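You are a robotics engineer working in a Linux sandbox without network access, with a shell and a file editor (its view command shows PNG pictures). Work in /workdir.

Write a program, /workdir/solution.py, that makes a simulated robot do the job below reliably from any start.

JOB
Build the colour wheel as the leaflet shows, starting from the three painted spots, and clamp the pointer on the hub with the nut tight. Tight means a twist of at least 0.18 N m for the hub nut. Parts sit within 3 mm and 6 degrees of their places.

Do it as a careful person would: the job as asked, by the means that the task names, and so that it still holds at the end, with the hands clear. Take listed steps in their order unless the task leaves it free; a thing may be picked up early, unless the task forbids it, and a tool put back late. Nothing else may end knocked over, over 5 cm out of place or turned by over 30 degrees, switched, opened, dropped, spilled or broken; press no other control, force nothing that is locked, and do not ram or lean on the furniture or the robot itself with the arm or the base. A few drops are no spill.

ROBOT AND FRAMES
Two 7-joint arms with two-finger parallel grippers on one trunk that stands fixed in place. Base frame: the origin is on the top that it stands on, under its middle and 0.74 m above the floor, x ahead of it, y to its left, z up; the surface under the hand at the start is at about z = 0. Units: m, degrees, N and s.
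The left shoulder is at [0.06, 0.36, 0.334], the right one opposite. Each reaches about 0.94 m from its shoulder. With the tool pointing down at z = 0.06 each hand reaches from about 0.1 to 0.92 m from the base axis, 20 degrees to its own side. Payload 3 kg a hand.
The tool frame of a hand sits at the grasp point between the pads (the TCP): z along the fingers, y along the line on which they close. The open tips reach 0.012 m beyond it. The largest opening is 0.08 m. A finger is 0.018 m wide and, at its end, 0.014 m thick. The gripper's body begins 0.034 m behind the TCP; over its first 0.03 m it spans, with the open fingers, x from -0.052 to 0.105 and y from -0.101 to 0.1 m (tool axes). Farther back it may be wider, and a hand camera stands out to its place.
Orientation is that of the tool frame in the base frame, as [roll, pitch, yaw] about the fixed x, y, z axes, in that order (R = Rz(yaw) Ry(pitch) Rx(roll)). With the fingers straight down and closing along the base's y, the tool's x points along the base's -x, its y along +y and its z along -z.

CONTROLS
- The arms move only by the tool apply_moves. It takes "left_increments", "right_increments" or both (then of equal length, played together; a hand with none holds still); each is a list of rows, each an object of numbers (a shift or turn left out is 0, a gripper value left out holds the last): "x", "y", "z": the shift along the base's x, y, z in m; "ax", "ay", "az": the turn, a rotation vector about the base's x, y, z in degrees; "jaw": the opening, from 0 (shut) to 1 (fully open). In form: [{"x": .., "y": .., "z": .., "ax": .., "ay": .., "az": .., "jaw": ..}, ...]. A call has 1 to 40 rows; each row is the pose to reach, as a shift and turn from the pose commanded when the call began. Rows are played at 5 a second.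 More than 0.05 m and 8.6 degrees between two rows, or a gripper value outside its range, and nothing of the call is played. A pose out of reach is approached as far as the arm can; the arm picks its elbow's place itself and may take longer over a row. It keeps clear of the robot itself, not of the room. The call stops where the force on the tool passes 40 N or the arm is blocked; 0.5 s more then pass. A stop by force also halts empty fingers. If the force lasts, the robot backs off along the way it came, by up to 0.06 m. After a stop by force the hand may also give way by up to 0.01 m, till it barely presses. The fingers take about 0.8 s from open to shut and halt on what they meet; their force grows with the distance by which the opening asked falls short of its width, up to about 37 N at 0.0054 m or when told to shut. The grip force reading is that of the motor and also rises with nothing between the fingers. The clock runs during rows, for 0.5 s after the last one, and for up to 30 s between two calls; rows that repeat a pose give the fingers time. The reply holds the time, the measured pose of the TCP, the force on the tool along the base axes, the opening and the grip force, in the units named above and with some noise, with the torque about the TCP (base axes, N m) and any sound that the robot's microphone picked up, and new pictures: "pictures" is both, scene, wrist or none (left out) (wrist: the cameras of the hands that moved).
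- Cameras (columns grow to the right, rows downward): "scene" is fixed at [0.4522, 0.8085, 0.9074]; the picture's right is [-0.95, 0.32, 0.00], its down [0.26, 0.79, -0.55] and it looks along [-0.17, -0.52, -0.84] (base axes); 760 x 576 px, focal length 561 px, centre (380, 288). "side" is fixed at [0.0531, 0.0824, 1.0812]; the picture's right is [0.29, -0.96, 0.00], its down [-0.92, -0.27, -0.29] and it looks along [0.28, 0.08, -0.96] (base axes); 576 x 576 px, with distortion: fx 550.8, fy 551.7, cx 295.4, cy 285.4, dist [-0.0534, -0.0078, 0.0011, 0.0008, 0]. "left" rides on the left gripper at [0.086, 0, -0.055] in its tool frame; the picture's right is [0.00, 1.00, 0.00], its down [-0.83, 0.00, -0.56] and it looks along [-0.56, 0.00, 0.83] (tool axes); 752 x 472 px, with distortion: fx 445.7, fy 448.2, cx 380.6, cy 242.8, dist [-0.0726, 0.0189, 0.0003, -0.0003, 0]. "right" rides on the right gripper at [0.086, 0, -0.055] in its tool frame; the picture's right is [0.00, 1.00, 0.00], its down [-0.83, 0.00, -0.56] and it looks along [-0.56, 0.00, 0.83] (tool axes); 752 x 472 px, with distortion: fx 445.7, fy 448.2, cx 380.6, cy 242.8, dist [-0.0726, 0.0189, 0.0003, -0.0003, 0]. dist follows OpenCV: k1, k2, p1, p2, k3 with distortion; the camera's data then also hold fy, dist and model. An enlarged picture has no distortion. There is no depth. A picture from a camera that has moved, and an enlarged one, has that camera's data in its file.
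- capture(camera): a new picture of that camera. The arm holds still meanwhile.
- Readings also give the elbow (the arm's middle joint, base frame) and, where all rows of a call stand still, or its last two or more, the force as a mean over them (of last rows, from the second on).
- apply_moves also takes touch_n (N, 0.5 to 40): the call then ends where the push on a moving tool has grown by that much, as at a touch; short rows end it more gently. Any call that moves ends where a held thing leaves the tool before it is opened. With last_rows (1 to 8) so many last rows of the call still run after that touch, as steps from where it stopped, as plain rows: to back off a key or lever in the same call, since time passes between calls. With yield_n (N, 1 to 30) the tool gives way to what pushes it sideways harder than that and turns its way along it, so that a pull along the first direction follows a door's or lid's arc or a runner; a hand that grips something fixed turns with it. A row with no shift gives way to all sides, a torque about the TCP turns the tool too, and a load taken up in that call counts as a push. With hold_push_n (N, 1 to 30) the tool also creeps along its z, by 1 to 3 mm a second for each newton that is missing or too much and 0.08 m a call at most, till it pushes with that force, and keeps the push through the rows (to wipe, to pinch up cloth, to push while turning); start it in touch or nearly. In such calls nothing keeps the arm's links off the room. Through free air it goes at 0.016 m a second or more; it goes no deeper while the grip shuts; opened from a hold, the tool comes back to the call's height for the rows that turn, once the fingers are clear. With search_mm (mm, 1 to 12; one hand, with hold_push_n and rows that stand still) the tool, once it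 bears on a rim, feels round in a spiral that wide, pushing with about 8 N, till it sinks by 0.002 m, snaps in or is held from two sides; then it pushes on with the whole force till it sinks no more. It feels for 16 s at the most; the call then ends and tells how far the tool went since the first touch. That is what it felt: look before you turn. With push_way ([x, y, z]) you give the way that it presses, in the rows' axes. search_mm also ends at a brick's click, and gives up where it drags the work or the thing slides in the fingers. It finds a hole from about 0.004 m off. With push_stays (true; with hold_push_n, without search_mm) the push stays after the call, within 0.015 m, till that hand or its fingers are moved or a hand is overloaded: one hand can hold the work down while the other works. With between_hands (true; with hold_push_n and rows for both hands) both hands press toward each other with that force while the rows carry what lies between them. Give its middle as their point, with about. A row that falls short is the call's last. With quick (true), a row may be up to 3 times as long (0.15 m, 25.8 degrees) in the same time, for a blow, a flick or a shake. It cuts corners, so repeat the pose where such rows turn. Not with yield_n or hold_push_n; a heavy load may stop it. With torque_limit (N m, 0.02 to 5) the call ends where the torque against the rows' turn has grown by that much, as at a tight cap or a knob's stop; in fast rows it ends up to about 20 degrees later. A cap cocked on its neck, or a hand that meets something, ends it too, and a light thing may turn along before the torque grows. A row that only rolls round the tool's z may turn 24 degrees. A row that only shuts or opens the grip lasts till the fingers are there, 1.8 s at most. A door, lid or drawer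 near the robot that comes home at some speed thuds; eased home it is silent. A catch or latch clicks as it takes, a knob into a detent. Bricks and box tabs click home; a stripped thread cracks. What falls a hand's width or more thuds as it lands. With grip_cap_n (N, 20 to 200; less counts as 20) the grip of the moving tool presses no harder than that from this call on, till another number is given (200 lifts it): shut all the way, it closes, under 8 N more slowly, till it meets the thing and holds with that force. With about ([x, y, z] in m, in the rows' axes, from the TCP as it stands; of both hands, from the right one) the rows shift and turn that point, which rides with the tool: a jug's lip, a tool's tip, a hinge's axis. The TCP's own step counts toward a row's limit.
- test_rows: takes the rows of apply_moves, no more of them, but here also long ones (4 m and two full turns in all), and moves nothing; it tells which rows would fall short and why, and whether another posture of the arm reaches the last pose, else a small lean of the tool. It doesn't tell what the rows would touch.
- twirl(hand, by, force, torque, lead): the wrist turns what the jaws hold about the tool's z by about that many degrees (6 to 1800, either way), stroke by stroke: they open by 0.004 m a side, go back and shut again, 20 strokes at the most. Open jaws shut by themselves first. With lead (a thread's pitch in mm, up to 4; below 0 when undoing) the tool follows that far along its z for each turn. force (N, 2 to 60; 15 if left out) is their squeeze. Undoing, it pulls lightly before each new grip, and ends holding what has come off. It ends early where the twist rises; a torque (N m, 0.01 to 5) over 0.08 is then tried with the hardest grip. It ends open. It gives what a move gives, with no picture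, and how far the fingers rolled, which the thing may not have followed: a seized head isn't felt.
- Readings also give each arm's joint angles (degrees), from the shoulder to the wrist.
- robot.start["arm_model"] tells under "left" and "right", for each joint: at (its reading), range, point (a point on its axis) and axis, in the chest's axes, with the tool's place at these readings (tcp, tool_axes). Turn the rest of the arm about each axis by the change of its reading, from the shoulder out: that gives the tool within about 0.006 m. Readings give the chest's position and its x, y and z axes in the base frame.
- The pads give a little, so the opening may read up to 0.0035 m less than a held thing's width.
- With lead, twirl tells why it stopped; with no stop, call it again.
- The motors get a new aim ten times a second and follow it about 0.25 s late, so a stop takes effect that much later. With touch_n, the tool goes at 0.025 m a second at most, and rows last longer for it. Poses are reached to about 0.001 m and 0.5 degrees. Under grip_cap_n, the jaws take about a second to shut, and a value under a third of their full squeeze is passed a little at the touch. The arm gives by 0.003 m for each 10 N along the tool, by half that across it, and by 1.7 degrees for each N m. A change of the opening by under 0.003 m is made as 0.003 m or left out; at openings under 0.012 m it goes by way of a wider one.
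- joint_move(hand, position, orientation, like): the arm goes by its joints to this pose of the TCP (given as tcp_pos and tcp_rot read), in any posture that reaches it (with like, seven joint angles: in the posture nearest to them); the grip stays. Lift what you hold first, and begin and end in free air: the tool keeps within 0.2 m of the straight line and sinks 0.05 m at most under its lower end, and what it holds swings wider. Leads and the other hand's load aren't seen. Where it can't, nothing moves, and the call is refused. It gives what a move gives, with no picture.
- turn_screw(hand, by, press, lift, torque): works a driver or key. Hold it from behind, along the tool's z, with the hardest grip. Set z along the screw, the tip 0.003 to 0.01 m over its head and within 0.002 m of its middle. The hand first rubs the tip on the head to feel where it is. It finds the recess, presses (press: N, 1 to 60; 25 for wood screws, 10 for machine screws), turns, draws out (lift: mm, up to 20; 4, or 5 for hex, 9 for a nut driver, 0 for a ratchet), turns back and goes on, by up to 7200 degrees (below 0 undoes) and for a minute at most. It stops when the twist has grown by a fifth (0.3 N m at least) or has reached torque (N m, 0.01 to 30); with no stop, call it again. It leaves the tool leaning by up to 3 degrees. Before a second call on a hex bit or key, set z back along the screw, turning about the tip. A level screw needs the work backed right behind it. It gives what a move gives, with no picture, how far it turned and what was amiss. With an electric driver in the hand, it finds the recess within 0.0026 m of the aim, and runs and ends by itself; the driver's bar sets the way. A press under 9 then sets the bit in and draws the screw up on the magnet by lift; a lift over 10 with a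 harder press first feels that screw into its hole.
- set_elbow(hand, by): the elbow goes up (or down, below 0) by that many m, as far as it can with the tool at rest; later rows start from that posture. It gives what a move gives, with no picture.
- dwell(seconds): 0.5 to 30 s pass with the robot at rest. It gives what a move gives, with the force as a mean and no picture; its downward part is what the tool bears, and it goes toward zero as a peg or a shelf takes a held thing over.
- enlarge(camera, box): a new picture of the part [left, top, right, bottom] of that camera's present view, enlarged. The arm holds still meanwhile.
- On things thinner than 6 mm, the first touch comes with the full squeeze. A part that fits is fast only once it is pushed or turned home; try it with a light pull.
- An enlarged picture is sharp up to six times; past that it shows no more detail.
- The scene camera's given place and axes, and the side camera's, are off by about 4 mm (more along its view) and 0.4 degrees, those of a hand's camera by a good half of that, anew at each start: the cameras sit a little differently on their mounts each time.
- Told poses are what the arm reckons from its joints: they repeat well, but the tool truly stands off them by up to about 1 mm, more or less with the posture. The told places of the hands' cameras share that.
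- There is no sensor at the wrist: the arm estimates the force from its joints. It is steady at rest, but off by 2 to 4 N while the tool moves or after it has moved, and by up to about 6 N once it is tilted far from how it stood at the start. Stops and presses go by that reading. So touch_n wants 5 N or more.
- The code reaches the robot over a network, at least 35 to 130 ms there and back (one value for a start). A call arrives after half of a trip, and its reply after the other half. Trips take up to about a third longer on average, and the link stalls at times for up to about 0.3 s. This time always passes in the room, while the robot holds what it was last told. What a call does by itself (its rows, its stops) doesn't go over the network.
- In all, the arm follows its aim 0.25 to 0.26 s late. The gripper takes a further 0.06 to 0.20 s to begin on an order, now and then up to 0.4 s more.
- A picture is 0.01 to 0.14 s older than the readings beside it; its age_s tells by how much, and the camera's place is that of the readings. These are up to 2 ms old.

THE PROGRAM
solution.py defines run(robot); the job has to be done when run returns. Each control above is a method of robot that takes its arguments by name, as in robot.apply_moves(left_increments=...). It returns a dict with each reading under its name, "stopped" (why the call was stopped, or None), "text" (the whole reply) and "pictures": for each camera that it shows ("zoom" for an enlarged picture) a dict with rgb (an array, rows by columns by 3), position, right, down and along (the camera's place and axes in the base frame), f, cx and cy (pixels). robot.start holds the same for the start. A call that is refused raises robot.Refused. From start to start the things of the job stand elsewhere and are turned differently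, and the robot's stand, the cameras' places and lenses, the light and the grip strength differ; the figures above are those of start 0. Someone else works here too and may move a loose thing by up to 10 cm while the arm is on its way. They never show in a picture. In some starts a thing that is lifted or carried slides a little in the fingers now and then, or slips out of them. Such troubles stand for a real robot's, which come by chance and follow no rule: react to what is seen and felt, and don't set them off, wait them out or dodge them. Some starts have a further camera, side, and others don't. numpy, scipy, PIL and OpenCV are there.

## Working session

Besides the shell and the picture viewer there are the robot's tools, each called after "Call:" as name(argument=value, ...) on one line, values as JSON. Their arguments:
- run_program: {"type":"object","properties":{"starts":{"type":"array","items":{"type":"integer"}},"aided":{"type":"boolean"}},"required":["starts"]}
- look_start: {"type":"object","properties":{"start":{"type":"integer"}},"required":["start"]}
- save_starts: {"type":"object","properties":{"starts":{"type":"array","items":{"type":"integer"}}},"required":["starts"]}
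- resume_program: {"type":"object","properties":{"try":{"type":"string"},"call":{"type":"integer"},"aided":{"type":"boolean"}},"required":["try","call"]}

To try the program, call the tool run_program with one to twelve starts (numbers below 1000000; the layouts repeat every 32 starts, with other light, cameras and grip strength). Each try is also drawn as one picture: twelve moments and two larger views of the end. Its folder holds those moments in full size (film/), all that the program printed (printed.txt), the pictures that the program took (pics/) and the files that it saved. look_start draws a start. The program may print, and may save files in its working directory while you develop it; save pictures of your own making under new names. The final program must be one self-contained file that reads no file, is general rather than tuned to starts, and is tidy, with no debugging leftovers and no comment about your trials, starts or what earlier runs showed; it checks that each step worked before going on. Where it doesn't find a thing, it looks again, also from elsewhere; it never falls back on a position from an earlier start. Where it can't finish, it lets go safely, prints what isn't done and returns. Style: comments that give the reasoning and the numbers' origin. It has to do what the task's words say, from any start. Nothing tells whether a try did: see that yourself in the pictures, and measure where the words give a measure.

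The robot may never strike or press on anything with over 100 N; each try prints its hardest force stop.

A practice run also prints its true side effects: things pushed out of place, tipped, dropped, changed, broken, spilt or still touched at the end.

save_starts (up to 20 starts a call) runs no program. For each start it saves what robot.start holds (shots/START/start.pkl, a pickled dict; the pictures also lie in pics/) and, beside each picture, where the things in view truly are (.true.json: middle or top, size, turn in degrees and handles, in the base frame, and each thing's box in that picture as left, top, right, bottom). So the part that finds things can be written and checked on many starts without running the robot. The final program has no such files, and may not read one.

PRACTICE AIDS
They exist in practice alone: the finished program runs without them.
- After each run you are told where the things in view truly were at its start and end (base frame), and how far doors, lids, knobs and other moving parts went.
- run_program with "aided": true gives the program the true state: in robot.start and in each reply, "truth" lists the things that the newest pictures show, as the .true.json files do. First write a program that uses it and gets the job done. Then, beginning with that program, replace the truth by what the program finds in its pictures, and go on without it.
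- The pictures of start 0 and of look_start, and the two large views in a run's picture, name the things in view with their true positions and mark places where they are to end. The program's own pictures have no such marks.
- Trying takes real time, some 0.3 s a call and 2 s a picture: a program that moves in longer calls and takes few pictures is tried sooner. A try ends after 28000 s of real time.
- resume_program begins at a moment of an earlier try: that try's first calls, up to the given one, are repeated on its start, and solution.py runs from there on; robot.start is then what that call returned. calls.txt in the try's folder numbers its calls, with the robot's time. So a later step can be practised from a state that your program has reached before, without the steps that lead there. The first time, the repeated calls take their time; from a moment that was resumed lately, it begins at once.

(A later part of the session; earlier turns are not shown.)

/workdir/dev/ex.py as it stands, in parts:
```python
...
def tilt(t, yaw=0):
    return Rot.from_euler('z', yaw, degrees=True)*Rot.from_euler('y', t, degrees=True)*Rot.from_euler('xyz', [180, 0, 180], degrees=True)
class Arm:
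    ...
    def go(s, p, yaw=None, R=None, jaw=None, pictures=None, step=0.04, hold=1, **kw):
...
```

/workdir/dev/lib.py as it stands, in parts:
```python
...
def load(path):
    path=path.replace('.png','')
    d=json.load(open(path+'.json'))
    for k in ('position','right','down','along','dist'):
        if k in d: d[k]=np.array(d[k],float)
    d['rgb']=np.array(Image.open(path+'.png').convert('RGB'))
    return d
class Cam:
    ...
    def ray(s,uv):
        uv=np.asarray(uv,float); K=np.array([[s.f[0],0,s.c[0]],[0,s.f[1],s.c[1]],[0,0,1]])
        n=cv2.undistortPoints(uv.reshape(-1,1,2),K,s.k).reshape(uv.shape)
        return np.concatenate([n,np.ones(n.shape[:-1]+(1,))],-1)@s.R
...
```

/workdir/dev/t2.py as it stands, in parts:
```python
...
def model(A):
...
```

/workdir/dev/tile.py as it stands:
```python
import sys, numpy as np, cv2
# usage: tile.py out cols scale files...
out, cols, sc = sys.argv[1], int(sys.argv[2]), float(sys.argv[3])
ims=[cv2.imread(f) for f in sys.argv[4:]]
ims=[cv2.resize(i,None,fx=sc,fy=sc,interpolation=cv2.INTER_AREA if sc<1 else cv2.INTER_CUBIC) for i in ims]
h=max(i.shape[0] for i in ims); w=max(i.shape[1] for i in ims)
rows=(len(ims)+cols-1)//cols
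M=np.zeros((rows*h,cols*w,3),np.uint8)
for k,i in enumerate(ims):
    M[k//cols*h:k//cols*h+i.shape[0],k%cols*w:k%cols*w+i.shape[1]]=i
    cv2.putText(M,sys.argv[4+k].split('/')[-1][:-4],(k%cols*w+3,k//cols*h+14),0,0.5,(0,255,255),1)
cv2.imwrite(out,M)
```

View /workdir/view/a.png

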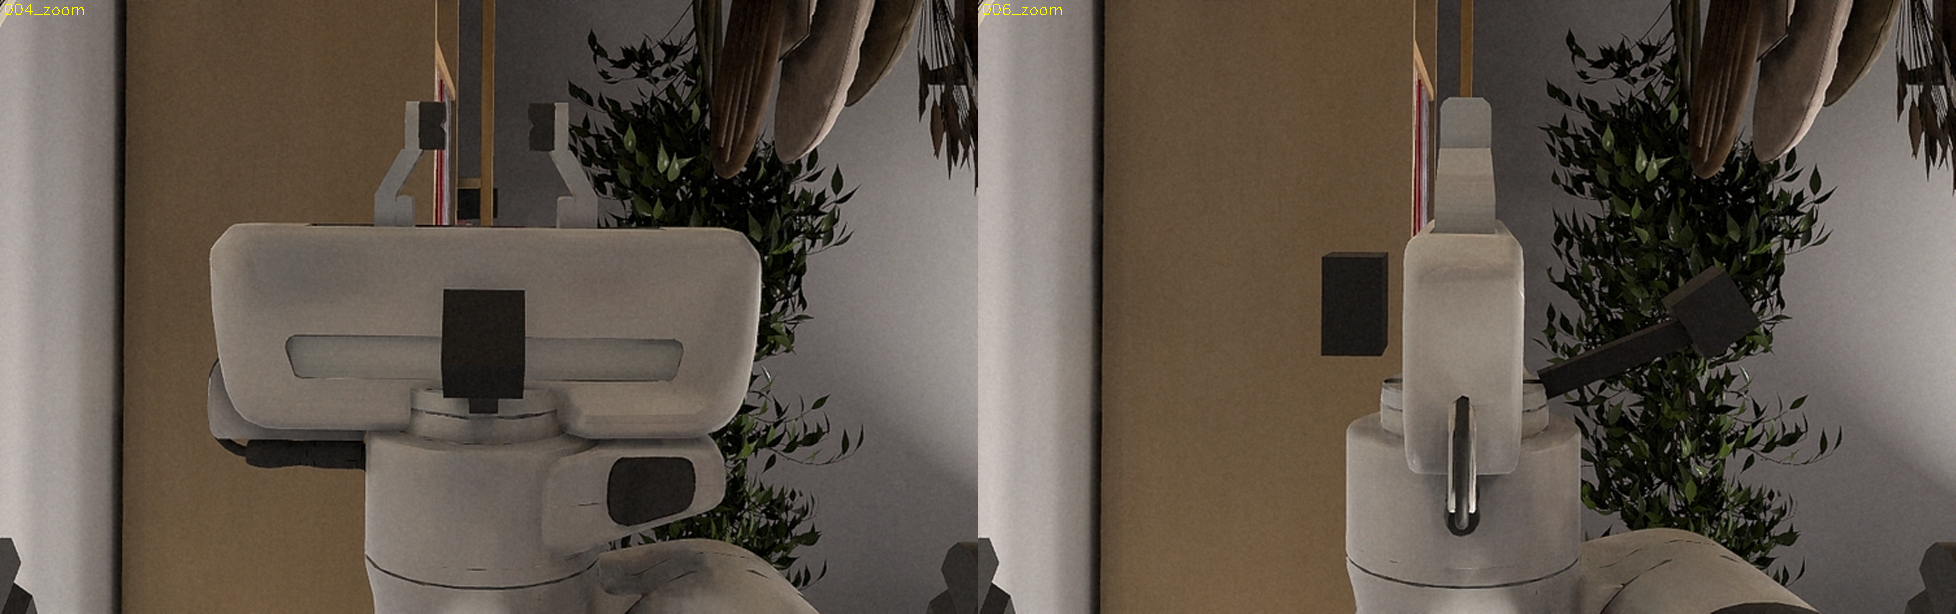

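```bash
cd /workdir; P=runs/008_start0/pics; ls $P/*png | tr '\n' ' '; python3 dev/tile.py view/b.png 3 0.8 $(ls $P/*_right.png | tail -6)
```

```text
runs/008_start0/pics/043_right.png runs/008_start0/pics/046_right.png runs/008_start0/pics/049_right.png runs/008_start0/pics/052_right.png runs/008_start0/pics/055_right.png runs/008_start0/pics/058_right.png 
```

View /workdir/view/b.png

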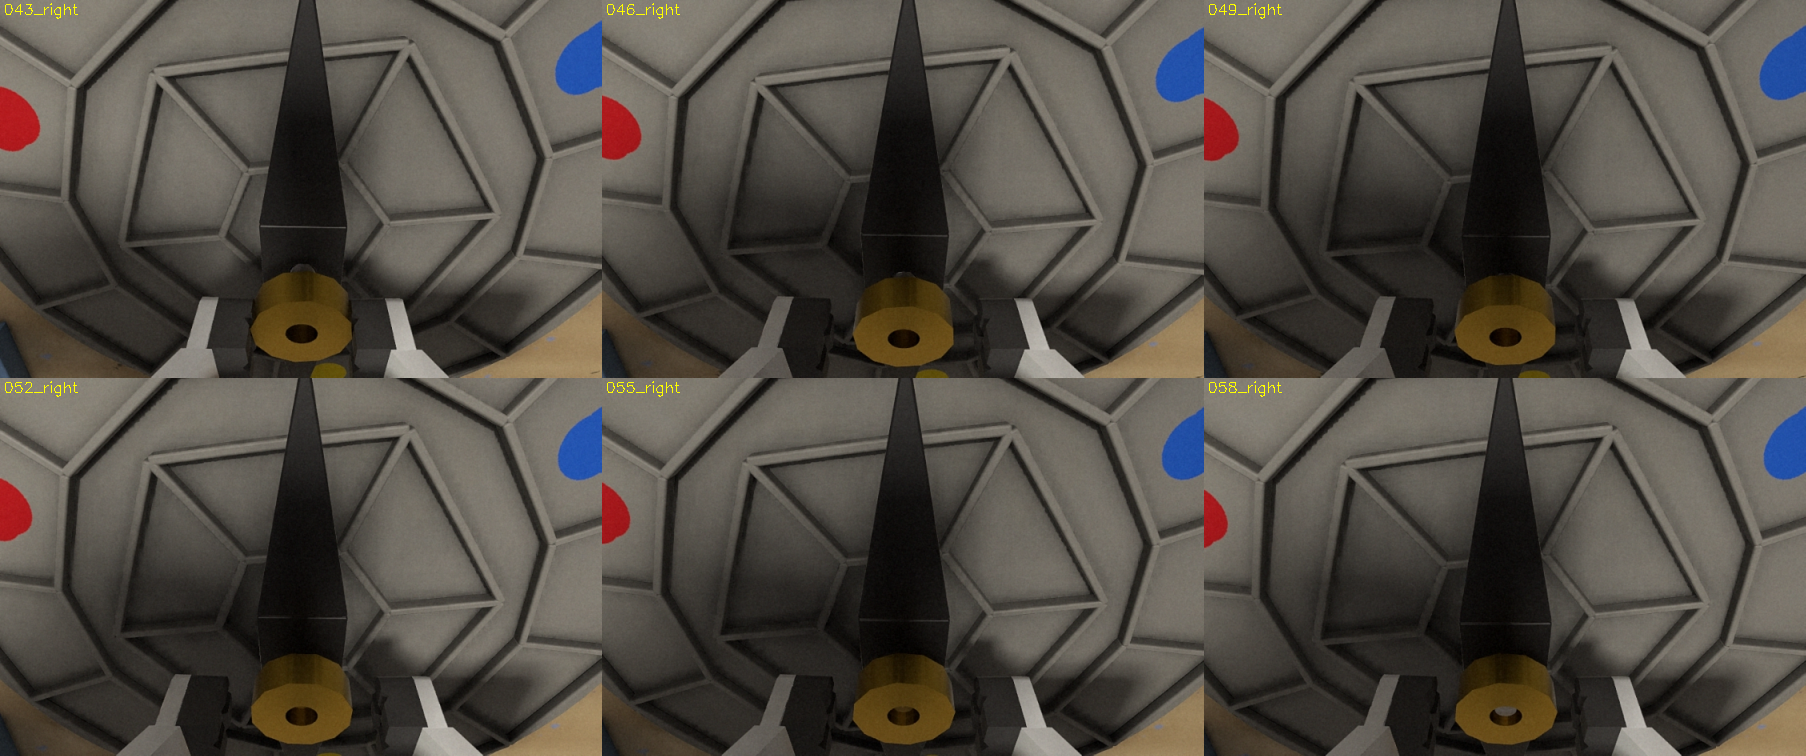

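```bash
cd /workdir; cat dev/ex.py > solution.py; cat >> solution.py <<'E'
def brief(o,h='right'):
    print(o['stopped'],[ (k[6:],o[k]) for k in o if k.startswith(h) and 'elbow' not in k and 'angles' not in k],o['clock'],[l for l in o['text'].split('\n') if not l.startswith(('left','right_','chest','clock'))],[k for k in o if not k.startswith(('left','right','chest'))])
def run(robot):
    L, R = Arm(robot, 'left'), Arm(robot, 'right')
    for by in (1800,720,720,90):
        o=robot.twirl(hand='right',by=by,force=15,torque=0.22,lead=1.5); brief(o)
        robot.capture(camera='right')
    R.p=np.array(o['right_tcp_pos'])
    R.go(R.p+[0,0,0.06],pictures='wrist')
E
```

```text
(no output)
```

Call:
resume_program(try="runs/007_start0", call=32)

```text
start 0: the program ran to its end; ended at 238 s after 9 calls; force stops 0; side effects: none; picture: runs/009_start0/film.png
truly, at the start (base frame, m): colour wheel disc middle [0.355, 0.2, 0.028], turned -90.0 degrees; primrose tint tile middle [0.423, -0.235, 0.011], turned -173.0 degrees; peach tint tile middle [0.395, -0.097, 0.011], turned -90.0 degrees; rose tint tile middle [0.395, 0.497, 0.011], turned -90.0 degrees; lilac tint tile middle [0.504, -0.14, 0.011], turned -131.0 degrees; sky tint tile middle [0.462, 0.014, 0.011], turned -12.0 degrees; mint tint tile middle [0.315, 0.405, 0.011], turned -90.0 degrees; yellow hue tile middle [0.247, 0.394, 0.011], turned 87.0 degrees; yellow orange hue tile middle [0.315, 0.497, 0.011], turned -90.0 degrees; orange hue tile middle [0.315, -0.097, 0.011], turned -90.0 degrees; red orange hue tile middle [0.315, 0.589, 0.011], turned -90.0 degrees; red hue tile middle [0.378, -0.016, 0.011], turned -92.0 degrees; red violet hue tile middle [0.395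, 0.405, 0.011], turned -90.0 degrees; violet hue tile middle [0.422, -0.165, 0.011], turned -2.0 degrees; blue violet hue tile middle [0.235, 0.497, 0.011], turned -90.0 degrees; blue hue tile middle [0.208, -0.161, 0.011], turned -134.0 degrees
truly, at the end (base frame, m): colour wheel disc middle [0.353, 0.199, 0.028], turned -83.0 degrees; primrose tint tile middle [0.423, -0.235, 0.011], turned -173.0 degrees; peach tint tile middle [0.395, -0.097, 0.011], turned -90.0 degrees; rose tint tile middle [0.395, 0.497, 0.011], turned -90.0 degrees; lilac tint tile middle [0.504, -0.14, 0.011], turned -131.0 degrees; sky tint tile middle [0.462, 0.014, 0.011], turned -12.0 degrees; mint tint tile middle [0.315, 0.405, 0.011], turned -90.0 degrees; yellow hue tile middle [0.247, 0.394, 0.011], turned 87.0 degrees; yellow orange hue tile middle [0.315, 0.497, 0.011], turned -90.0 degrees; orange hue tile middle [0.315, -0.097, 0.011], turned -90.0 degrees; red orange hue tile middle [0.315, 0.589, 0.011], turned -90.0 degrees; red violet hue tile middle [0.395, 0.405, 0.011], turned -90.0 degrees; violet hue tile middle [0.422, -0.165, 0.011], turned -2.0 degrees; blue violet hue tile middle [0.235, 0.497, 0.011], turned -90.0 degrees; blue hue tile middle [0.208, -0.161, 0.011], turned -134.0 degrees; blue green hue tile middle [0.391, 0.621, 0.011], turned 47.0 degrees
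None [('tcp_pos', [0.354, 0.1991, 0.0608]), ('tcp_rot', [-179.8, -0.5, 119.9]), ('contact_force', [2.1, 0.7, -0.7]), ('mean force', [2.19, 0.69, -0.53]), ('ft_torque', [-0.06, 0.32, 0.0]), ('opening', 0.042), ('grip_force', 0.0)] 126.4 ['fingers rolled: 960.0', 'strokes: 6'] ['stopped', 'text', 'clock', 'fingers rolled', 'strokes', 'pictures']
None [('tcp_pos', [0.3539, 0.1984, 0.0586]), ('tcp_rot', [179.9, -0.6, 119.5]), ('contact_force', [1.0, 0.0, -1.5]), ('mean force', [1.15, -0.03, -1.45]), ('ft_torque', [0.03, 0.16, -0.02]), ('opening', 0.0416), ('grip_force', 0.1)] 178.3 ['fingers rolled: 720.0', 'strokes: 5'] ['stopped', 'text', 'clock', 'fingers rolled', 'strokes', 'pictures']
the twist at the wrist rose to the torque asked for [('tcp_pos', [0.3535, 0.1986, 0.0572]), ('tcp_rot', [179.6, 0.2, -112.4]), ('contact_force', [-0.4, 1.2, 1.4]), ('mean force', [-0.59, 1.14, 1.28]), ('ft_torque', [-0.22, 0.19, -0.06]), ('opening', 0.0403), ('grip_force', 0.0)] 224.0 ['fingers rolled: 467.0', 'strokes: 5', 'stopped: the twist at the wrist rose to the torque asked for'] ['stopped', 'text', 'clock', 'fingers rolled', 'strokes', 'pictures']
the twist at the wrist rose to the torque asked for [('tcp_pos', [0.3538, 0.1989, 0.0571]), ('tcp_rot', [179.5, 0.1, -129.5]), ('contact_force', [2.3, -0.3, 0.3]), ('mean force', [2.29, -0.18, 0.17]), ('ft_torque', [-0.08, 0.38, -0.02]), ('opening', 0.0427), ('grip_force', 0.1)] 236.8 ['fingers rolled: 11.0', 'strokes: 2', 'stopped: the twist at the wrist rose to the torque asked for'] ['stopped', 'text', 'clock', 'fingers rolled', 'strokes', 'pictures']
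right [0.3538 0.1989 0.1171] None [0.3536, 0.1989, 0.1173] [179.5, 0.1, -129.5] [0.7, 0.1, -1.3] 0.0427 0.0 [45.8, 31.9, 17.3, 109.0, -13.2, 40.8, 20.2] 238.1
```

```bash
cd /workdir; P=runs/009_start0/pics; python3 dev/tile.py view/b.png 3 0.8 $(ls $P/*_right.png | tail -6); cat > dev/t6.py <<'E'
from lib import *
for run in ('008','009'):
  for f in sorted(glob.glob(f'runs/{run}_start0/pics/*_right.png')):
    c=Cam(load(f)); im=c.rgb.astype(float)
    # dark bore inside the nut
    sub=im[380:460,330:425]; m=(sub[...,0]<0.55*np.median(sub[10:25,30:60,0]))|(sub[...,2]>0.6*sub[...,0])
    n,lab,st,ce=cv2.connectedComponentsWithStats(m.astype(np.uint8))
    for k in range(1,n):
        if st[k,4]>150 and st[k,0]>5 and st[k,0]+st[k,2]<90:
            uv=np.array([st[k,0]+st[k,2]/2-.5+330,st[k,1]+st[k,3]/2-.5+380]); r=c.ray(uv); t=((np.array([0.3538,0.199])-c.p[:2])@r[:2])/(r[:2]@r[:2]); print(f[-13:],st[k],np.round(c.p+t*r,4))
E
python3 dev/t6.py
```

```text
043_right.png [ 27  26  40  23 742] [0.3538 0.1987 0.062 ]
046_right.png [ 27  32  40  23 727] [0.3538 0.1988 0.0609]
049_right.png [ 27  30  40  23 736] [0.3538 0.1984 0.0596]
052_right.png [ 27  32  40  22 658] [0.3538 0.1984 0.0584]
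055_right.png [ 27  33  17  20 197] [0.3537 0.1956 0.0569]
055_right.png [ 49  33  18  21 265] [0.3538 0.2004 0.0569]
058_right.png [ 27  31  40  23 612] [0.3538 0.1981 0.0554]
044_right.png [ 27  26  40  23 746] [0.3538 0.1987 0.062 ]
047_right.png [ 27  28  21  23 249] [0.3519 0.198  0.058 ]
050_right.png [ 27  25  31  23 315] [0.3527 0.1984 0.0551]
053_right.png [ 27  28  40  22 557] [0.3554 0.1983 0.0539]
056_right.png [ 27  26  40  23 645] [0.355  0.198  0.0538]
```

View /workdir/view/b.png

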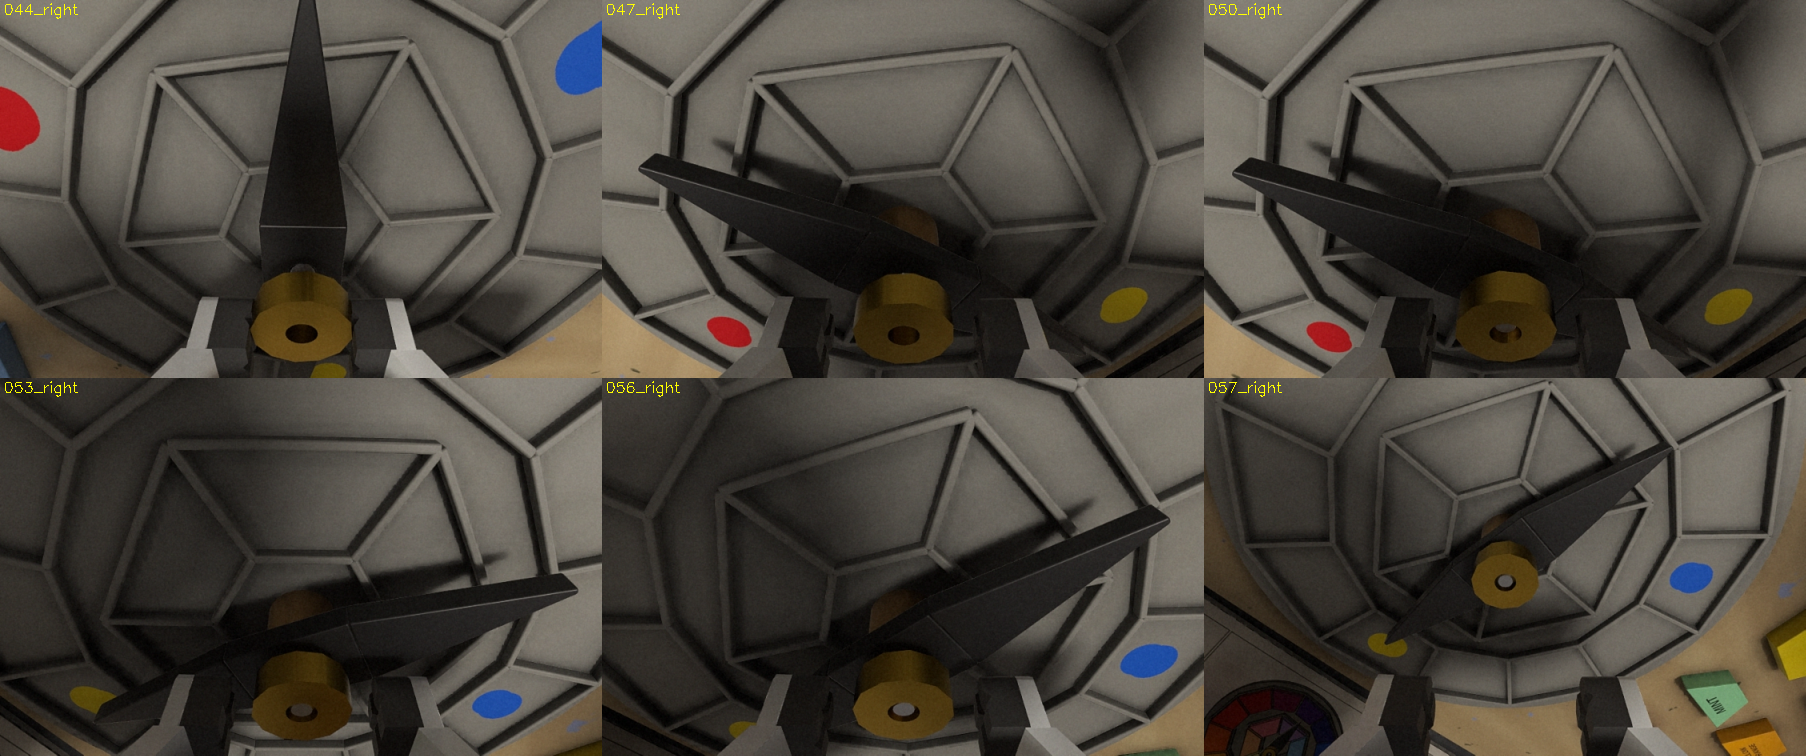

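```bash
cd /workdir; mkdir -p src; cat > src/kin.py <<'E'
def unit(v):
    return v / np.maximum(np.linalg.norm(v, axis=-1, keepdims=True), 1e-12)


def dot(a, b):
    return np.sum(a * b, axis=-1)


def turn(axis, degrees):
    """Rotation matrices about one unit axis, for one angle or an array of them."""
    a = np.radians(np.asarray(degrees, float))[..., None, None]
    k = np.cross(np.eye(3), axis)
    return np.eye(3) + np.sin(a) * k + (1 - np.cos(a)) * (k @ k)


def angle_about(axis, a, b):
    """The turn about an axis, in degrees, that brings vector a round to vector b."""
    return np.degrees(np.arctan2(dot(axis, np.cross(a, b)),
                                 dot(a, b) - dot(axis, a) * dot(axis, b)))


def wrap(degrees, period=360.0):
    return (degrees + period / 2) % period - period / 2


class Chain:
    """Forward and closed-form inverse kinematics of one arm, from robot.start["arm_model"]."""

    def __init__(self, model, chest, chest_axes):
        axes = np.array(chest_axes, float)
        self.at = np.array(model["at"], float)
        self.low, self.high = np.array(model["range"], float).T
        self.points = chest + np.array(model["point"], float) @ axes
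        self.axes = unit(np.array(model["axis"], float) @ axes)
        self.tcp = chest + np.array(model["tcp"], float) @ axes
        self.tool = Rotation.from_matrix((np.array(model["tool_axes"], float) @ axes).T).as_matrix()
        self.shoulder, self.elbow, self.wrist = self.points[[1, 3, 5]]
        self.upper = np.linalg.norm(self.elbow - self.shoulder)
        self.fore = np.linalg.norm(self.wrist - self.elbow)

    def links(self, q):
        """For postures q (n x 7): turn and shift of each link from where it was at the start."""
        q = np.atleast_2d(q)
        rot, shift = np.eye(3)[None], np.zeros((1, 3))
        rots, shifts = [], []
        for j in range(7):
            own = turn(self.axes[j], q[:, j] - self.at[j])
            shift = shift + np.einsum("nij,nj->ni", rot, self.points[j] - own @ self.points[j])
            rot = rot @ own
            rots.append(rot)
            shifts.append(shift)
        return np.stack(rots, 1), np.stack(shifts, 1)

    def forward(self, q):
        rot, shift = self.links(q)
        return rot[:, 6] @ self.tcp + shift[:, 6], rot[:, 6] @ self.tool

    def inverse(self, position, rot, step=3.0):
        """All postures for a tool pose, sampled over the one free motion of seven joints.

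        The pose and a value of joint 7 fix the wrist. Its distance from the shoulder gives
        joint 4, the direction to the shoulder joints 5 and 6, and what is left joints 1 to 3.
        """
        ax = self.axes
        hand = rot @ self.tool.T
        q7 = np.arange(self.low[6] + 1, self.high[6], step)
        back7 = turn(ax[6], self.at[6] - q7)
        link6 = hand @ back7
        wrist = position + (self.points[6] + back7 @ (self.wrist - self.points[6]) - self.tcp) @ hand.T
        span = np.linalg.norm(self.shoulder - wrist, axis=1)
        cosine = (self.upper ** 2 + self.fore ** 2 - span ** 2) / (2 * self.upper * self.fore)
        keep = np.abs(cosine) < 1
        q7, link6, wrist, cosine = q7[keep], link6[keep], wrist[keep], cosine[keep]
        bend = angle_about(ax[3], self.shoulder - self.elbow, self.wrist - self.elbow)
        d4 = np.sign(bend) * np.degrees(np.arccos(cosine)) - bend
        seen4 = self.elbow + turn(ax[3], -d4) @ (self.shoulder - self.elbow) - self.wrist
        seen6 = np.einsum("nji,nj->ni", link6, self.shoulder - wrist)
        found = []
        for d5, d6, ok in two_turns(ax[4], ax[5], unit(seen6), unit(seen4)):
            link3 = link6 @ turn(ax[5], -d6) @ turn(ax[4], -d5) @ turn(ax[3], -d4)
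            for d1, d2, fine in two_turns(ax[0], ax[1], ax[2], link3 @ ax[2]):
                rest = turn(ax[1], -d2) @ turn(ax[0], -d1) @ link3
                d3 = angle_about(ax[2], ax[3], rest @ ax[3])
                q = self.at + np.stack([d1, d2, d3, d4, d5, d6, q7 - self.at[6]], 1)
                found.append(q[ok & fine])
        q = np.concatenate(found)
        middle = (self.low + self.high) / 2
        q = middle + wrap(q - middle)
        return q[((q > self.low) & (q < self.high)).all(1)]


def two_turns(first, second, start, goal):
    """Both pairs of angles with turn(first) @ turn(second) @ start = goal, for square axes."""
    a, b = dot(goal, first), dot(start, second)
    rest = 1 - a * a - b * b
    for sign in (1, -1):
        between = (a[..., None] * first + np.asarray(b)[..., None] * second
                   + sign * np.sqrt(np.maximum(rest, 0))[..., None] * np.cross(first, second))
        yield angle_about(first, between, goal), angle_about(second, start, between), rest > 0
E
cat > dev/t7.py <<'E'
from lib import *
from scipy.spatial.transform import Rotation
exec(open('src/kin.py').read())
import time
from ex import tilt
d=pickle.load(open('shots/0/start.pkl','rb'))
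print([k for k in d])
for h,q,p in (('left',[-43.1,-10.3,79.5,165.9,32.9,18.9,65.0],[0.3582,0.2046,0.0997]),('right',[-25.2,30.7,55.4,142.3,19.6,6.6,-85.7],[0.4802,-0.0599,0.1004])):
    C=Chain(d['arm_model'][h],np.array([0,0,0.334]),np.eye(3)); P,R=C.forward(q); print(P,p,Rotation.from_matrix(R[0]).as_euler('xyz',degrees=True))
    t=time.time(); Q=C.inverse(P[0],R[0]); print(time.time()-t,len(Q)); P2,R2=C.forward(Q); print(abs(P2-P).max(),abs(R2-R).max(), Q[abs(Q-q).sum(1).argmin()].round(1))
C=Chain(d['arm_model']['left'],np.array([0,0,0.334]),np.eye(3))
Q=C.inverse(np.array([0.2,0.5,0.022]),tilt(0,-45).as_matrix(),8); r,s=C.links(Q); E=r[:,3]@C.elbow+s[:,3]; W=r[:,5]@C.wrist+s[:,5]
np.set_printoptions(suppress=True,linewidth=200); print(np.c_[Q.round(0),E.round(2),W.round(2)])
E
python3 dev/t7.py
```

```text
['stopped', 'text', 'clock', 'left_tcp_pos', 'left_tcp_rot', 'left_contact_force', 'left_ft_torque', 'left_opening', 'left_grip_force', 'left_joint angles', 'left_elbow', 'right_tcp_pos', 'right_tcp_rot', 'right_contact_force', 'right_ft_torque', 'right_opening', 'right_grip_force', 'right_joint angles', 'right_elbow', 'chest position', 'chest axes', 'pictures', 'arm_model']
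[[0.35795375 0.20465222 0.099585  ]] [0.3582, 0.2046, 0.0997] [ 1.79958814e+02 -6.66354914e-03 -1.19759321e+02]
0.0015568733215332031 82
6.70943255154377e-05 3.835039924515726e-15 [-43.1 -10.3  79.5 165.9  32.9  18.9  65. ]
[[ 0.48074685 -0.06013783  0.10080807]] [0.4802, -0.0599, 0.1004] [-179.89807673   29.79414896  -90.29957506]
0.0014317035675048828 91
5.9717534492076396e-05 1.9632732939367514e-15 [-25.5  30.9  55.5 142.4  18.7   6.5 -85. ]
[[-160.    -19.    144.    170.    116.     12.   -176.      0.23    0.35    0.61    0.26    0.43    0.23]
 [-142.    -24.    130.    172.    112.     20.   -168.      0.24    0.3     0.6     0.25    0.43    0.23]
 [-126.    -34.    120.    174.    111.     31.   -160.      0.24    0.23    0.57    0.24    0.42    0.23]
 [  43.    -28.   -124.    173.   -111.     25.    -16.     -0.03    0.54    0.59    0.12    0.54    0.23]
 [  61.    -21.   -137.    171.   -114.     15.     -8.      0.03    0.53    0.61    0.13    0.55    0.23]
 [  79.    -17.   -151.    169.   -118.      9.      0.      0.07    0.53    0.61    0.14    0.56    0.23]
 [  95.    -16.   -164.    167.   -122.      5.      8.      0.1     0.52    0.62    0.15    0.57    0.23]
 [ -27.     17.     -0.    163.    136.      0.   -208.      0.21    0.44    0.61    0.28    0.47    0.23]
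 [ -20.     16.     -5.    165.    130.      2.   -200.      0.21    0.42    0.61    0.28    0.46    0.23]
 [ -11.     16.    -12.    166.    125.      4.   -192.      0.22    0.41    0.62    0.27    0.45    0.23]
 [   2.     17.    -22.    168.    120.      7.   -184.      0.22    0.38    0.62    0.27    0.44    0.23]
 [  20.     19.    -36.    170.    116.     12.   -176.      0.23    0.35    0.61    0.26    0.43    0.23]
 [  38.     24.    -50.    172.    112.     20.   -168.      0.24    0.3     0.6     0.25    0.43    0.23]
 [  54.     34.    -60.    174.    111.     31.   -160.      0.24    0.23    0.57    0.24    0.42    0.23]
 [-137.     28.     56.    173.   -111.     25.    -16.     -0.03    0.54    0.59    0.12    0.54    0.23]
 [-119.     21.     43.    171.   -114.     15.     -8.      0.03    0.53    0.61    0.13    0.55    0.23]
 [-101.     17.     29.    169.   -118.      9.      0.      0.07    0.53    0.61    0.14    0.56    0.23]
 [ -85.     16.     16.    167.   -122.      5.      8.      0.1     0.52    0.62    0.15    0.57    0.23]
 [ -74.     16.      8.    166.   -128.      3.     16.      0.12    0.52    0.61    0.16    0.58    0.23]
 [ -66.     16.      2.    164.   -133.      1.     24.      0.13    0.51    0.61    0.17    0.58    0.23]
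 [ -61.     17.     -1.    163.   -139.     -1.     32.      0.14    0.51    0.61    0.18    0.59    0.23]
 [ -57.     17.     -3.    161.   -144.     -1.     40.      0.15    0.51    0.61    0.19    0.59    0.23]
 [ -54.     18.     -4.    160.   -150.     -2.     48.      0.16    0.5     0.61    0.2     0.59    0.23]
 [ -51.     18.     -4.    159.   -156.     -3.     56.      0.17    0.5     0.61    0.22    0.59    0.23]
 [ -50.     18.     -3.    159.   -162.     -3.     64.      0.17    0.5     0.61    0.23    0.58    0.23]]
```

```bash
cd /workdir; (cat dev/ex.py; echo "from scipy.spatial.transform import Rotation"; cat src/kin.py) > solution.py; cat >> solution.py <<'E'
import re,time
def row(A,p,R):
    d=np.array(p)-A.p; rv=(R*A.R.inv()).as_rotvec(degrees=True)
    return dict(zip(['x','y','z','ax','ay','az'], map(float, list(d)+list(rv))))
def short(t):
    if 'every' in t: return 'ok',0
    m=re.search(r'row ([\d, ]+) \(row \d: (.*?); short by ([\d.]+) m and ([\d.]+)',t)
    return m.group(1).replace(', ','')+m.group(2).split()[-1][:4],float(m.group(3))
def jm(A,C,q):
    P,R=C.forward(q); t=time.time()
    try:
        o=A.r.joint_move(hand=A.h,position=[float(v) for v in P[0]],orientation=[float(v) for v in Rot.from_matrix(R[0]).as_euler('xyz',degrees=True)],like=[float(v) for v in q])
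    except A.r.Refused as e:
        print('refused',np.round(q),e); return
    A.p=P[0]; A.R=Rot.from_matrix(R[0]); h=A.h
    print('JM',np.round(q,1).tolist(),o[h+'_joint angles'],np.round(1000*(o[h+'_tcp_pos']-P[0]),1),o['stopped'],o['clock'],round(time.time()-t,1),o['text'].split('\n')[-1][:80])
    return o
def pick(C,p,R,like):
    Q=C.inverse(np.array(p),R.as_matrix(),1); return Q[((Q-like)**2)[:,:6].sum(1).argmin()]
def probe(A,base,a,z,rel,lean,d0=0.28):
    u=np.array([np.cos(np.radians(a)),np.sin(np.radians(a)),0]); b=np.array([*base,z])
    R=Rot.from_rotvec(np.cross([0,0,1],u)*lean,degrees=True)*tilt(0,a+rel)
    o=A.r.test_rows(**{A.h+'_increments':[row(A,b+d0*u,R),row(A,b+0.08*u,R)]})
    w,s=short(o['text']); return f'{w}:{0.08+s:.3f}'
def run(robot):
    L, R = Arm(robot, 'left'), Arm(robot, 'right')
    C={h:Chain(robot.start['arm_model'][h],np.array(robot.start['chest position']),robot.start['chest axes']) for h in ('left','right')}
    jm(R,C['right'],pick(C['right'],[0.4,-0.2,0.25],tilt(0,0),[20,0,0,140,0,40,0]))
    jm(L,C['left'],pick(C['left'],[0.2,0.72,0.25],tilt(0,60),[-60,0,0,140,0,40,0]))
    for park in range(2):
      for a in (-80,-40,0):
        for rel,like7 in ((180,-120),(90,0),(0,30)):
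            u=np.array([np.cos(np.radians(a)),np.sin(np.radians(a)),0])
            jm(R,C['right'],pick(C['right'],np.array([0.06,0.36,0.12])+0.28*u,tilt(0,a+rel),[70,40,0,100,0,40,0]))
            print('P',a,rel,[probe(R,(0.06,0.36),a,z,rel,0) for z in (0.0,0.022,0.05,0.08,0.12,0.16)],[probe(R,(0.06,0.36),a,0.022,rel,l) for l in (10,20,30)])
      jm(R,C['right'],pick(C['right'],[0.4,-0.2,0.25],tilt(0,0),[20,0,0,140,0,40,0]))
      if park==0: jm(L,C['left'],pick(C['left'],[0.0,0.75,0.25],tilt(0,100),[-100,0,0,140,0,40,0]))
    jm(L,C['left'],pick(C['left'],[0.3,0.6,0.2],tilt(0,40),[-40,0,0,140,0,40,0]))
    for a in (10,60):
        for rel in (180,90,0):
            u=np.array([np.cos(np.radians(a)),np.sin(np.radians(a)),0])
            jm(L,C['left'],pick(C['left'],np.array([0.06,0.36,0.12])+0.26*u,tilt(0,a+rel),[-a,20,0,150,150,0,0]))
            print('Q',a,rel,[probe(L,(0.06,0.36),a,z,rel,0,0.26) for z in (0.0,0.022,0.05,0.08,0.12,0.16)],[probe(L,(0.06,0.36),a,0.022,rel,l,0.26) for l in (10,20,30)])
E
```

```text
(no output)
```

Call:
run_program(starts=[1])

```text
start 1: the program ran to its end; ended at 103 s after 246 calls; force stops 0; side effects: none; picture: runs/010_start1/film.png
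truly, at the start (base frame, m): colour wheel disc middle [0.355, 0.3, 0.028], turned -90.0 degrees; primrose tint tile middle [0.325, -0.148, 0.01], turned 75.0 degrees; peach tint tile middle [0.395, 0.003, 0.011], turned -90.0 degrees; rose tint tile middle [0.406, 0.627, 0.011], turned 151.0 degrees; lilac tint tile middle [0.206, -0.007, 0.011], turned -94.0 degrees; sky tint tile middle [0.363, 0.071, 0.011], turned -4.0 degrees; mint tint tile middle [0.376, 0.482, 0.011], turned 177.0 degrees; yellow hue tile middle [0.179, 0.503, 0.009], turned -5.0 degrees; yellow orange hue tile middle [0.285, 0.492, 0.011], turned 173.0 degrees; orange hue tile middle [0.315, 0.003, 0.011], turned -90.0 degrees; red orange hue tile middle [0.315, 0.689, 0.011], turned -90.0 degrees; red hue tile middle [0.471, -0.008, 0.011], turned -167.0 degrees; red violet hue tile middle [0.495, 0.728, 0.011], turned -18.0 degrees; violet hue tile middle [0.395, -0.089, 0.011], turned -90.0 degrees; blue violet hue tile middle [0.194, 0.591, 0.011], turned 130.0 degrees; blue hue tile middle [0.213, -0.128, 0.011], turned 96.0 degrees
truly, at the end (base frame, m): colour wheel disc middle [0.355, 0.3, 0.028], turned -90.0 degrees; primrose tint tile middle [0.325, -0.148, 0.01], turned 75.0 degrees; peach tint tile middle [0.395, 0.003, 0.011], turned -90.0 degrees; rose tint tile middle [0.406, 0.627, 0.011], turned 151.0 degrees; lilac tint tile middle [0.206, -0.007, 0.011], turned -94.0 degrees; sky tint tile middle [0.363, 0.071, 0.011], turned -4.0 degrees; mint tint tile middle [0.376, 0.482, 0.011], turned 177.0 degrees; yellow hue tile middle [0.179, 0.503, 0.009], turned -5.0 degrees; yellow orange hue tile middle [0.285, 0.492, 0.011], turned 173.0 degrees; orange hue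 tile middle [0.315, 0.003, 0.011], turned -90.0 degrees; red orange hue tile middle [0.315, 0.689, 0.011], turned -90.0 degrees; red hue tile middle [0.471, -0.008, 0.011], turned -167.0 degrees; red violet hue tile middle [0.495, 0.728, 0.011], turned -18.0 degrees; violet hue tile middle [0.395, -0.089, 0.011], turned -90.0 degrees; blue violet hue tile middle [0.194, 0.591, 0.011], turned 130.0 degrees; blue hue tile middle [0.213, -0.128, 0.011], turned 96.0 degrees
49', '2arm:0.279', '2arm:0.279'] ['2body:0.199', '2body:0.182', '12stre:0.095']
JM [22.4, -23.5, 2.9, 156.2, 1.6, 47.3, 24.0] [22.8, -23.7, 2.4, 156.3, 1.3, 47.1, 24.2] [ 0.  -0.6  0.3] None 73.7 1.3 chest axes: [[1.0, -0.0001, 0.0], [0.0001, 1.0, 0.0], [0.0, 0.0, 1.0]]
JM [-43.1, -23.8, -2.2, 165.4, -1.4, 38.4, -4.0] [-42.6, -23.9, -2.6, 165.5, -1.8, 38.2, -3.7] [ 0.5 -0.6  0.1] None 76.0 1.3 chest axes: [[1.0, -0.0001, 0.0], [0.0001, 1.0, 0.0], [0.0, 0.0, 1.0]]
JM [-60.4, 8.6, 55.6, 150.6, 163.3, -25.5, 20.0] [-58.3, 8.5, 53.1, 150.2, 164.2, -25.7, 18.9] [0.1 0.3 0.1] None 80.7 2.2 chest axes: [[1.0, 0.0, 0.0], [0.0, 1.0, 0.0], [0.0, 0.0, 1.0]]
Q 10 180 ['2body:0.155', '2body:0.155', '2body:0.155', '2body:0.167', '2body:0.181', '2body:0.155'] ['2body:0.146', '2body:0.135', '12shou:0.127']
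JM [-60.4, 8.6, 55.5, 150.6, 163.3, -25.5, -70.0] [-61.7, 9.1, 57.3, 150.6, 162.2, -25.6, -68.6] [ 0.1 -0.3 -0.5] None 84.6 1.4 chest axes: [[1.0, 0.0, 0.0], [0.0, 1.0, 0.0], [0.0, 0.0, 1.0]]
Q 10 90 ['2body:0.202', '2body:0.202', '2body:0.202', '2body:0.202', '2body:0.181', '2body:0.177'] ['2body:0.194', '2body:0.181', '12shou:0.127']
JM [-60.3, 8.6, 55.5, 150.5, 163.3, -25.5, -160.0] [-62.8, 9.0, 58.7, 150.8, 161.4, -25.6, -157.5] [-0.1 -0.1 -0.1] None 88.4 1.4 chest axes: [[1.0, 0.0, 0.0], [0.0, 1.0, 0.0], [0.0, 0.0, 1.0]]
Q 10 0 ['2body:0.211', '2body:0.211', '2body:0.211', '2body:0.211', '2body:0.181', '2body:0.164'] ['2body:0.197', '2body:0.181', '12shou:0.127']
JM [-110.4, 8.6, 55.5, 150.5, 163.3, -25.5, 20.0] [-108.2, 8.2, 52.9, 150.4, 164.8, -25.3, 18.2] [-0.  -0.2 -0.2] None 94.4 2.5 chest axes: [[1.0, 0.0, 0.0], [0.0, 1.0, 0.0], [0.0, 0.0, 1.0]]
Q 60 180 ['2body:0.148', '2body:0.148', '2body:0.148', '2body:0.167', '2body:0.191', '2shou:0.238'] ['2body:0.138', '2body:0.128', '12shou:0.127']
JM [-110.4, 8.6, 55.5, 150.5, 163.3, -25.5, -70.0] [-112.4, 8.8, 57.9, 150.8, 162.1, -25.4, -68.6] [-0.2  0.  -0.3] None 98.3 1.4 chest axes: [[1.0, 0.0, 0.0], [0.0, 1.0, 0.0], [0.0, 0.0, 1.0]]
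Q 60 90 ['2body:0.195', '2body:0.195', '2body:0.195', '2body:0.195', '2body:0.191', '2shou:0.238'] ['2body:0.185', '2body:0.174', '12shou:0.127']
JM [-110.4, 8.6, 55.5, 150.5, 163.3, -25.5, -160.0] [-111.9, 8.9, 57.7, 150.7, 161.9, -25.5, -158.0] [ 0.3 -0.2 -0.3] None 102.1 1.4 chest axes: [[1.0, 0.0, 0.0], [0.0, 1.0, 0.0], [0.0, 0.0, 1.0]]
Q 60 0 ['2body:0.204', '2body:0.204', '2body:0.204', '2body:0.204', '2body:0.191', '2shou:0.238'] ['2body:0.190', '2body:0.174', '12shou:0.127']
```

```bash
cd /workdir; head -42 runs/010_start1/printed.txt | sed "s/chest axes.*//; s/'//g" | cut -c1-170
```

```text
JM [22.4, -23.5, 2.9, 156.2, 1.6, 47.3, 24.0] [22.9, -23.6, 2.4, 156.3, 1.4, 47.2, 24.2] [-0.1 -0.3 -0.2] None 2.0 0.9 
JM [-64.3, -21.5, -4.7, 154.4, -2.3, 47.0, -7.0] [-63.0, -21.6, -5.9, 154.4, -2.9, 47.2, -6.6] [ 0.2 -0.3 -0.1] None 4.8 1.2 
JM [77.3, 6.8, 6.2, 147.7, -1.7, 25.5, -15.0] [75.3, 6.8, 8.1, 147.8, -2.5, 25.5, -14.2] [-0.2  0.   0.2] None 7.1 1.0 
P -80 180 [12body:0.085, 2body:0.156, 2body:0.156, 2body:0.156, 2arm:0.154, 2arm:0.155] [2body:0.148, 2body:0.138, 12body:0.100]
JM [77.3, 6.8, 6.2, 147.7, -1.7, 25.5, 75.0] [75.5, 6.9, 7.9, 147.7, -2.8, 25.6, 76.1] [-0.  -0.1 -0.1] None 11.0 1.2 
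P -80 90 [2body:0.208, 2body:0.208, 2body:0.208, 2body:0.206, 2arm:0.171, 2arm:0.166] [2body:0.195, 12body:0.088, 12body:0.100]
JM [77.3, 6.8, 6.2, 147.7, -1.7, 25.5, -195.0] [72.2, 7.0, 11.1, 147.5, -3.6, 25.9, -193.5] [-0.1  0.4 -0.1] None 19.1 3.1 
P -80 0 [12body:0.086, 2body:0.213, 2body:0.214, 2body:0.213, 2arm:0.178, 2arm:0.168] [2body:0.200, 12body:0.090, 12body:0.103]
JM [69.1, 23.6, -0.7, 120.7, 0.5, 35.7, -72.0] [68.7, 23.5, -0.3, 120.9, 0.0, 35.5, -71.6] [-0.7 -0.  -0.3] None 23.7 1.7 
P -40 180 [2body:0.158, 2arm:0.163, 2arm:0.183, 2arm:0.190, 2arm:0.196, 2arm:0.196] [2body:0.149, 2body:0.139, 2body:0.128]
JM [69.1, 23.6, -0.7, 120.7, 0.5, 35.7, 18.0] [68.5, 23.7, 0.0, 120.6, -0.4, 35.8, 18.7] [-0.3  0.7 -0.2] None 27.6 1.3 
P -40 90 [2body:0.209, 2body:0.209, 2body:0.209, 2body:0.208, 2arm:0.196, 2arm:0.196] [2body:0.196, 2body:0.185, 2body:0.171]
JM [69.1, 23.6, -0.7, 120.7, 0.5, 35.7, 108.0] [70.9, 23.5, -2.6, 120.9, 1.6, 35.5, 107.5] [-0.3  0.2  0.3] None 31.5 1.3 
P -40 0 [2body:0.215, 2body:0.215, 2body:0.215, 2body:0.215, 2arm:0.196, 2arm:0.196] [2body:0.201, 2body:0.184, 2body:0.165]
refused [  68.   56.    1.   63.   -1.   61. -111.] it found no way there; nothing moved
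P 0 180 [12arm:0.255, 12arm:0.248, 12arm:0.240, 12arm:0.235, 12arm:0.232, 12arm:0.237] [12arm:0.251, 12arm:0.254, 12arm:0.257]
refused [ 68.  56.   1.  63.  -1.  61. -21.] it found no way there; nothing moved
P 0 90 [2body:0.207, 2body:0.207, 2arm:0.238, 2arm:0.266, 2arm:0.280, 2arm:0.280] [2body:0.194, 2arm:0.183, 12stre:0.093]
refused [68. 56.  1. 63. -1. 61. 69.] it found no way there; nothing moved
P 0 0 [2body:0.211, 2body:0.214, 2arm:0.240, 2arm:0.276, 2arm:0.280, 12arm:0.129] [2arm:0.213, 2body:0.189, 12stre:0.095]
JM [22.4, -23.5, 2.9, 156.2, 1.6, 47.3, 24.0] [22.8, -23.7, 2.5, 156.4, 1.4, 47.1, 24.3] [-0.1 -0.6  0.2] None 38.3 1.2 
JM [-99.4, -19.9, 0.6, 153.0, 0.3, 46.9, 1.0] [-97.9, -19.8, -0.9, 152.8, -0.6, 47.2, 1.9] [-0.1  0.3  0.2] None 40.1 0.9 
JM [77.3, 6.8, 6.2, 147.7, -1.7, 25.5, -15.0] [74.5, 6.8, 8.9, 147.8, -2.2, 25.4, -14.6] [-0.3  0.1  0.3] None 42.4 1.0 
P -80 180 [12body:0.085, 2body:0.156, 2body:0.156, 2body:0.156, 2arm:0.126, 2arm:0.143] [2body:0.148, 2body:0.138, 12body:0.100]
JM [77.3, 6.8, 6.2, 147.7, -1.7, 25.5, 75.0] [80.7, 6.8, 2.9, 147.7, -1.1, 25.6, 74.5] [ 0.2 -0.2 -0.5] None 46.3 1.3 
P -80 90 [2body:0.208, 2body:0.208, 2body:0.208, 2body:0.206, 2arm:0.175, 2arm:0.175] [2body:0.195, 12body:0.088, 12body:0.100]
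JM [77.3, 6.8, 6.2, 147.7, -1.7, 25.5, -195.0] [77.2, 6.8, 6.4, 147.8, -1.8, 25.4, -194.9] [-0.2  0.2 -0.2] None 54.4 3.0 
P -80 0 [12body:0.086, 2body:0.213, 2body:0.214, 2body:0.213, 2arm:0.181, 2arm:0.183] [2body:0.200, 12body:0.090, 12body:0.103]
JM [69.1, 23.6, -0.7, 120.7, 0.5, 35.7, -72.0] [67.3, 23.6, 1.0, 120.6, -0.6, 36.0, -71.4] [ 0.1 -0.3 -0.2] None 59.1 1.6 
P -40 180 [2body:0.158, 2body:0.158, 2body:0.158, 2arm:0.158, 2arm:0.164, 2arm:0.164] [2body:0.149, 2body:0.139, 2body:0.128]
JM [69.1, 23.6, -0.7, 120.7, 0.5, 35.7, 18.0] [68.5, 23.5, -0.1, 120.9, 0.1, 35.5, 18.4] [-0.7  0.1 -0.3] None 62.9 1.2 
P -40 90 [2body:0.209, 2body:0.209, 2body:0.209, 2body:0.208, 2arm:0.171, 2arm:0.166] [2body:0.196, 2body:0.185, 2body:0.171]
JM [69.1, 23.6, -0.7, 120.7, 0.5, 35.7, 108.0] [69.3, 23.6, -0.9, 120.7, 0.2, 35.8, 108.3] [ 0.2 -0.   0.1] None 66.8 1.2 
P -40 0 [2body:0.215, 2body:0.215, 2body:0.215, 2body:0.215, 2arm:0.178, 2arm:0.166] [2body:0.201, 2body:0.184, 2body:0.165]
refused [  68.   56.    1.   63.   -1.   61. -111.] it found no way there; nothing moved
P 0 180 [12body:0.240, 12body:0.232, 12body:0.224, 12body:0.219, 12body:0.215, 12body:0.218] [12body:0.234, 12body:0.235, 12arm:0.237]
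refused [ 68.  56.   1.  63.  -1.  61. -21.] it found no way there; nothing moved
P 0 90 [2body:0.207, 2body:0.207, 2body:0.207, 2arm:0.230, 2arm:0.257, 2arm:0.279] [2body:0.194, 2body:0.183, 12stre:0.093]
refused [68. 56.  1. 63. -1. 61. 69.] it found no way there; nothing moved
P 0 0 [2body:0.211, 2body:0.211, 2arm:0.230, 2arm:0.249, 2arm:0.279, 2arm:0.279] [2body:0.199, 2body:0.182, 12stre:0.095]
JM [22.4, -23.5, 2.9, 156.2, 1.6, 47.3, 24.0] [22.8, -23.7, 2.4, 156.3, 1.3, 47.1, 24.2] [ 0.  -0.6  0.3] None 73.7 1.3 
JM [-43.1, -23.8, -2.2, 165.4, -1.4, 38.4, -4.0] [-42.6, -23.9, -2.6, 165.5, -1.8, 38.2, -3.7] [ 0.5 -0.6  0.1] None 76.0 1.3 
```

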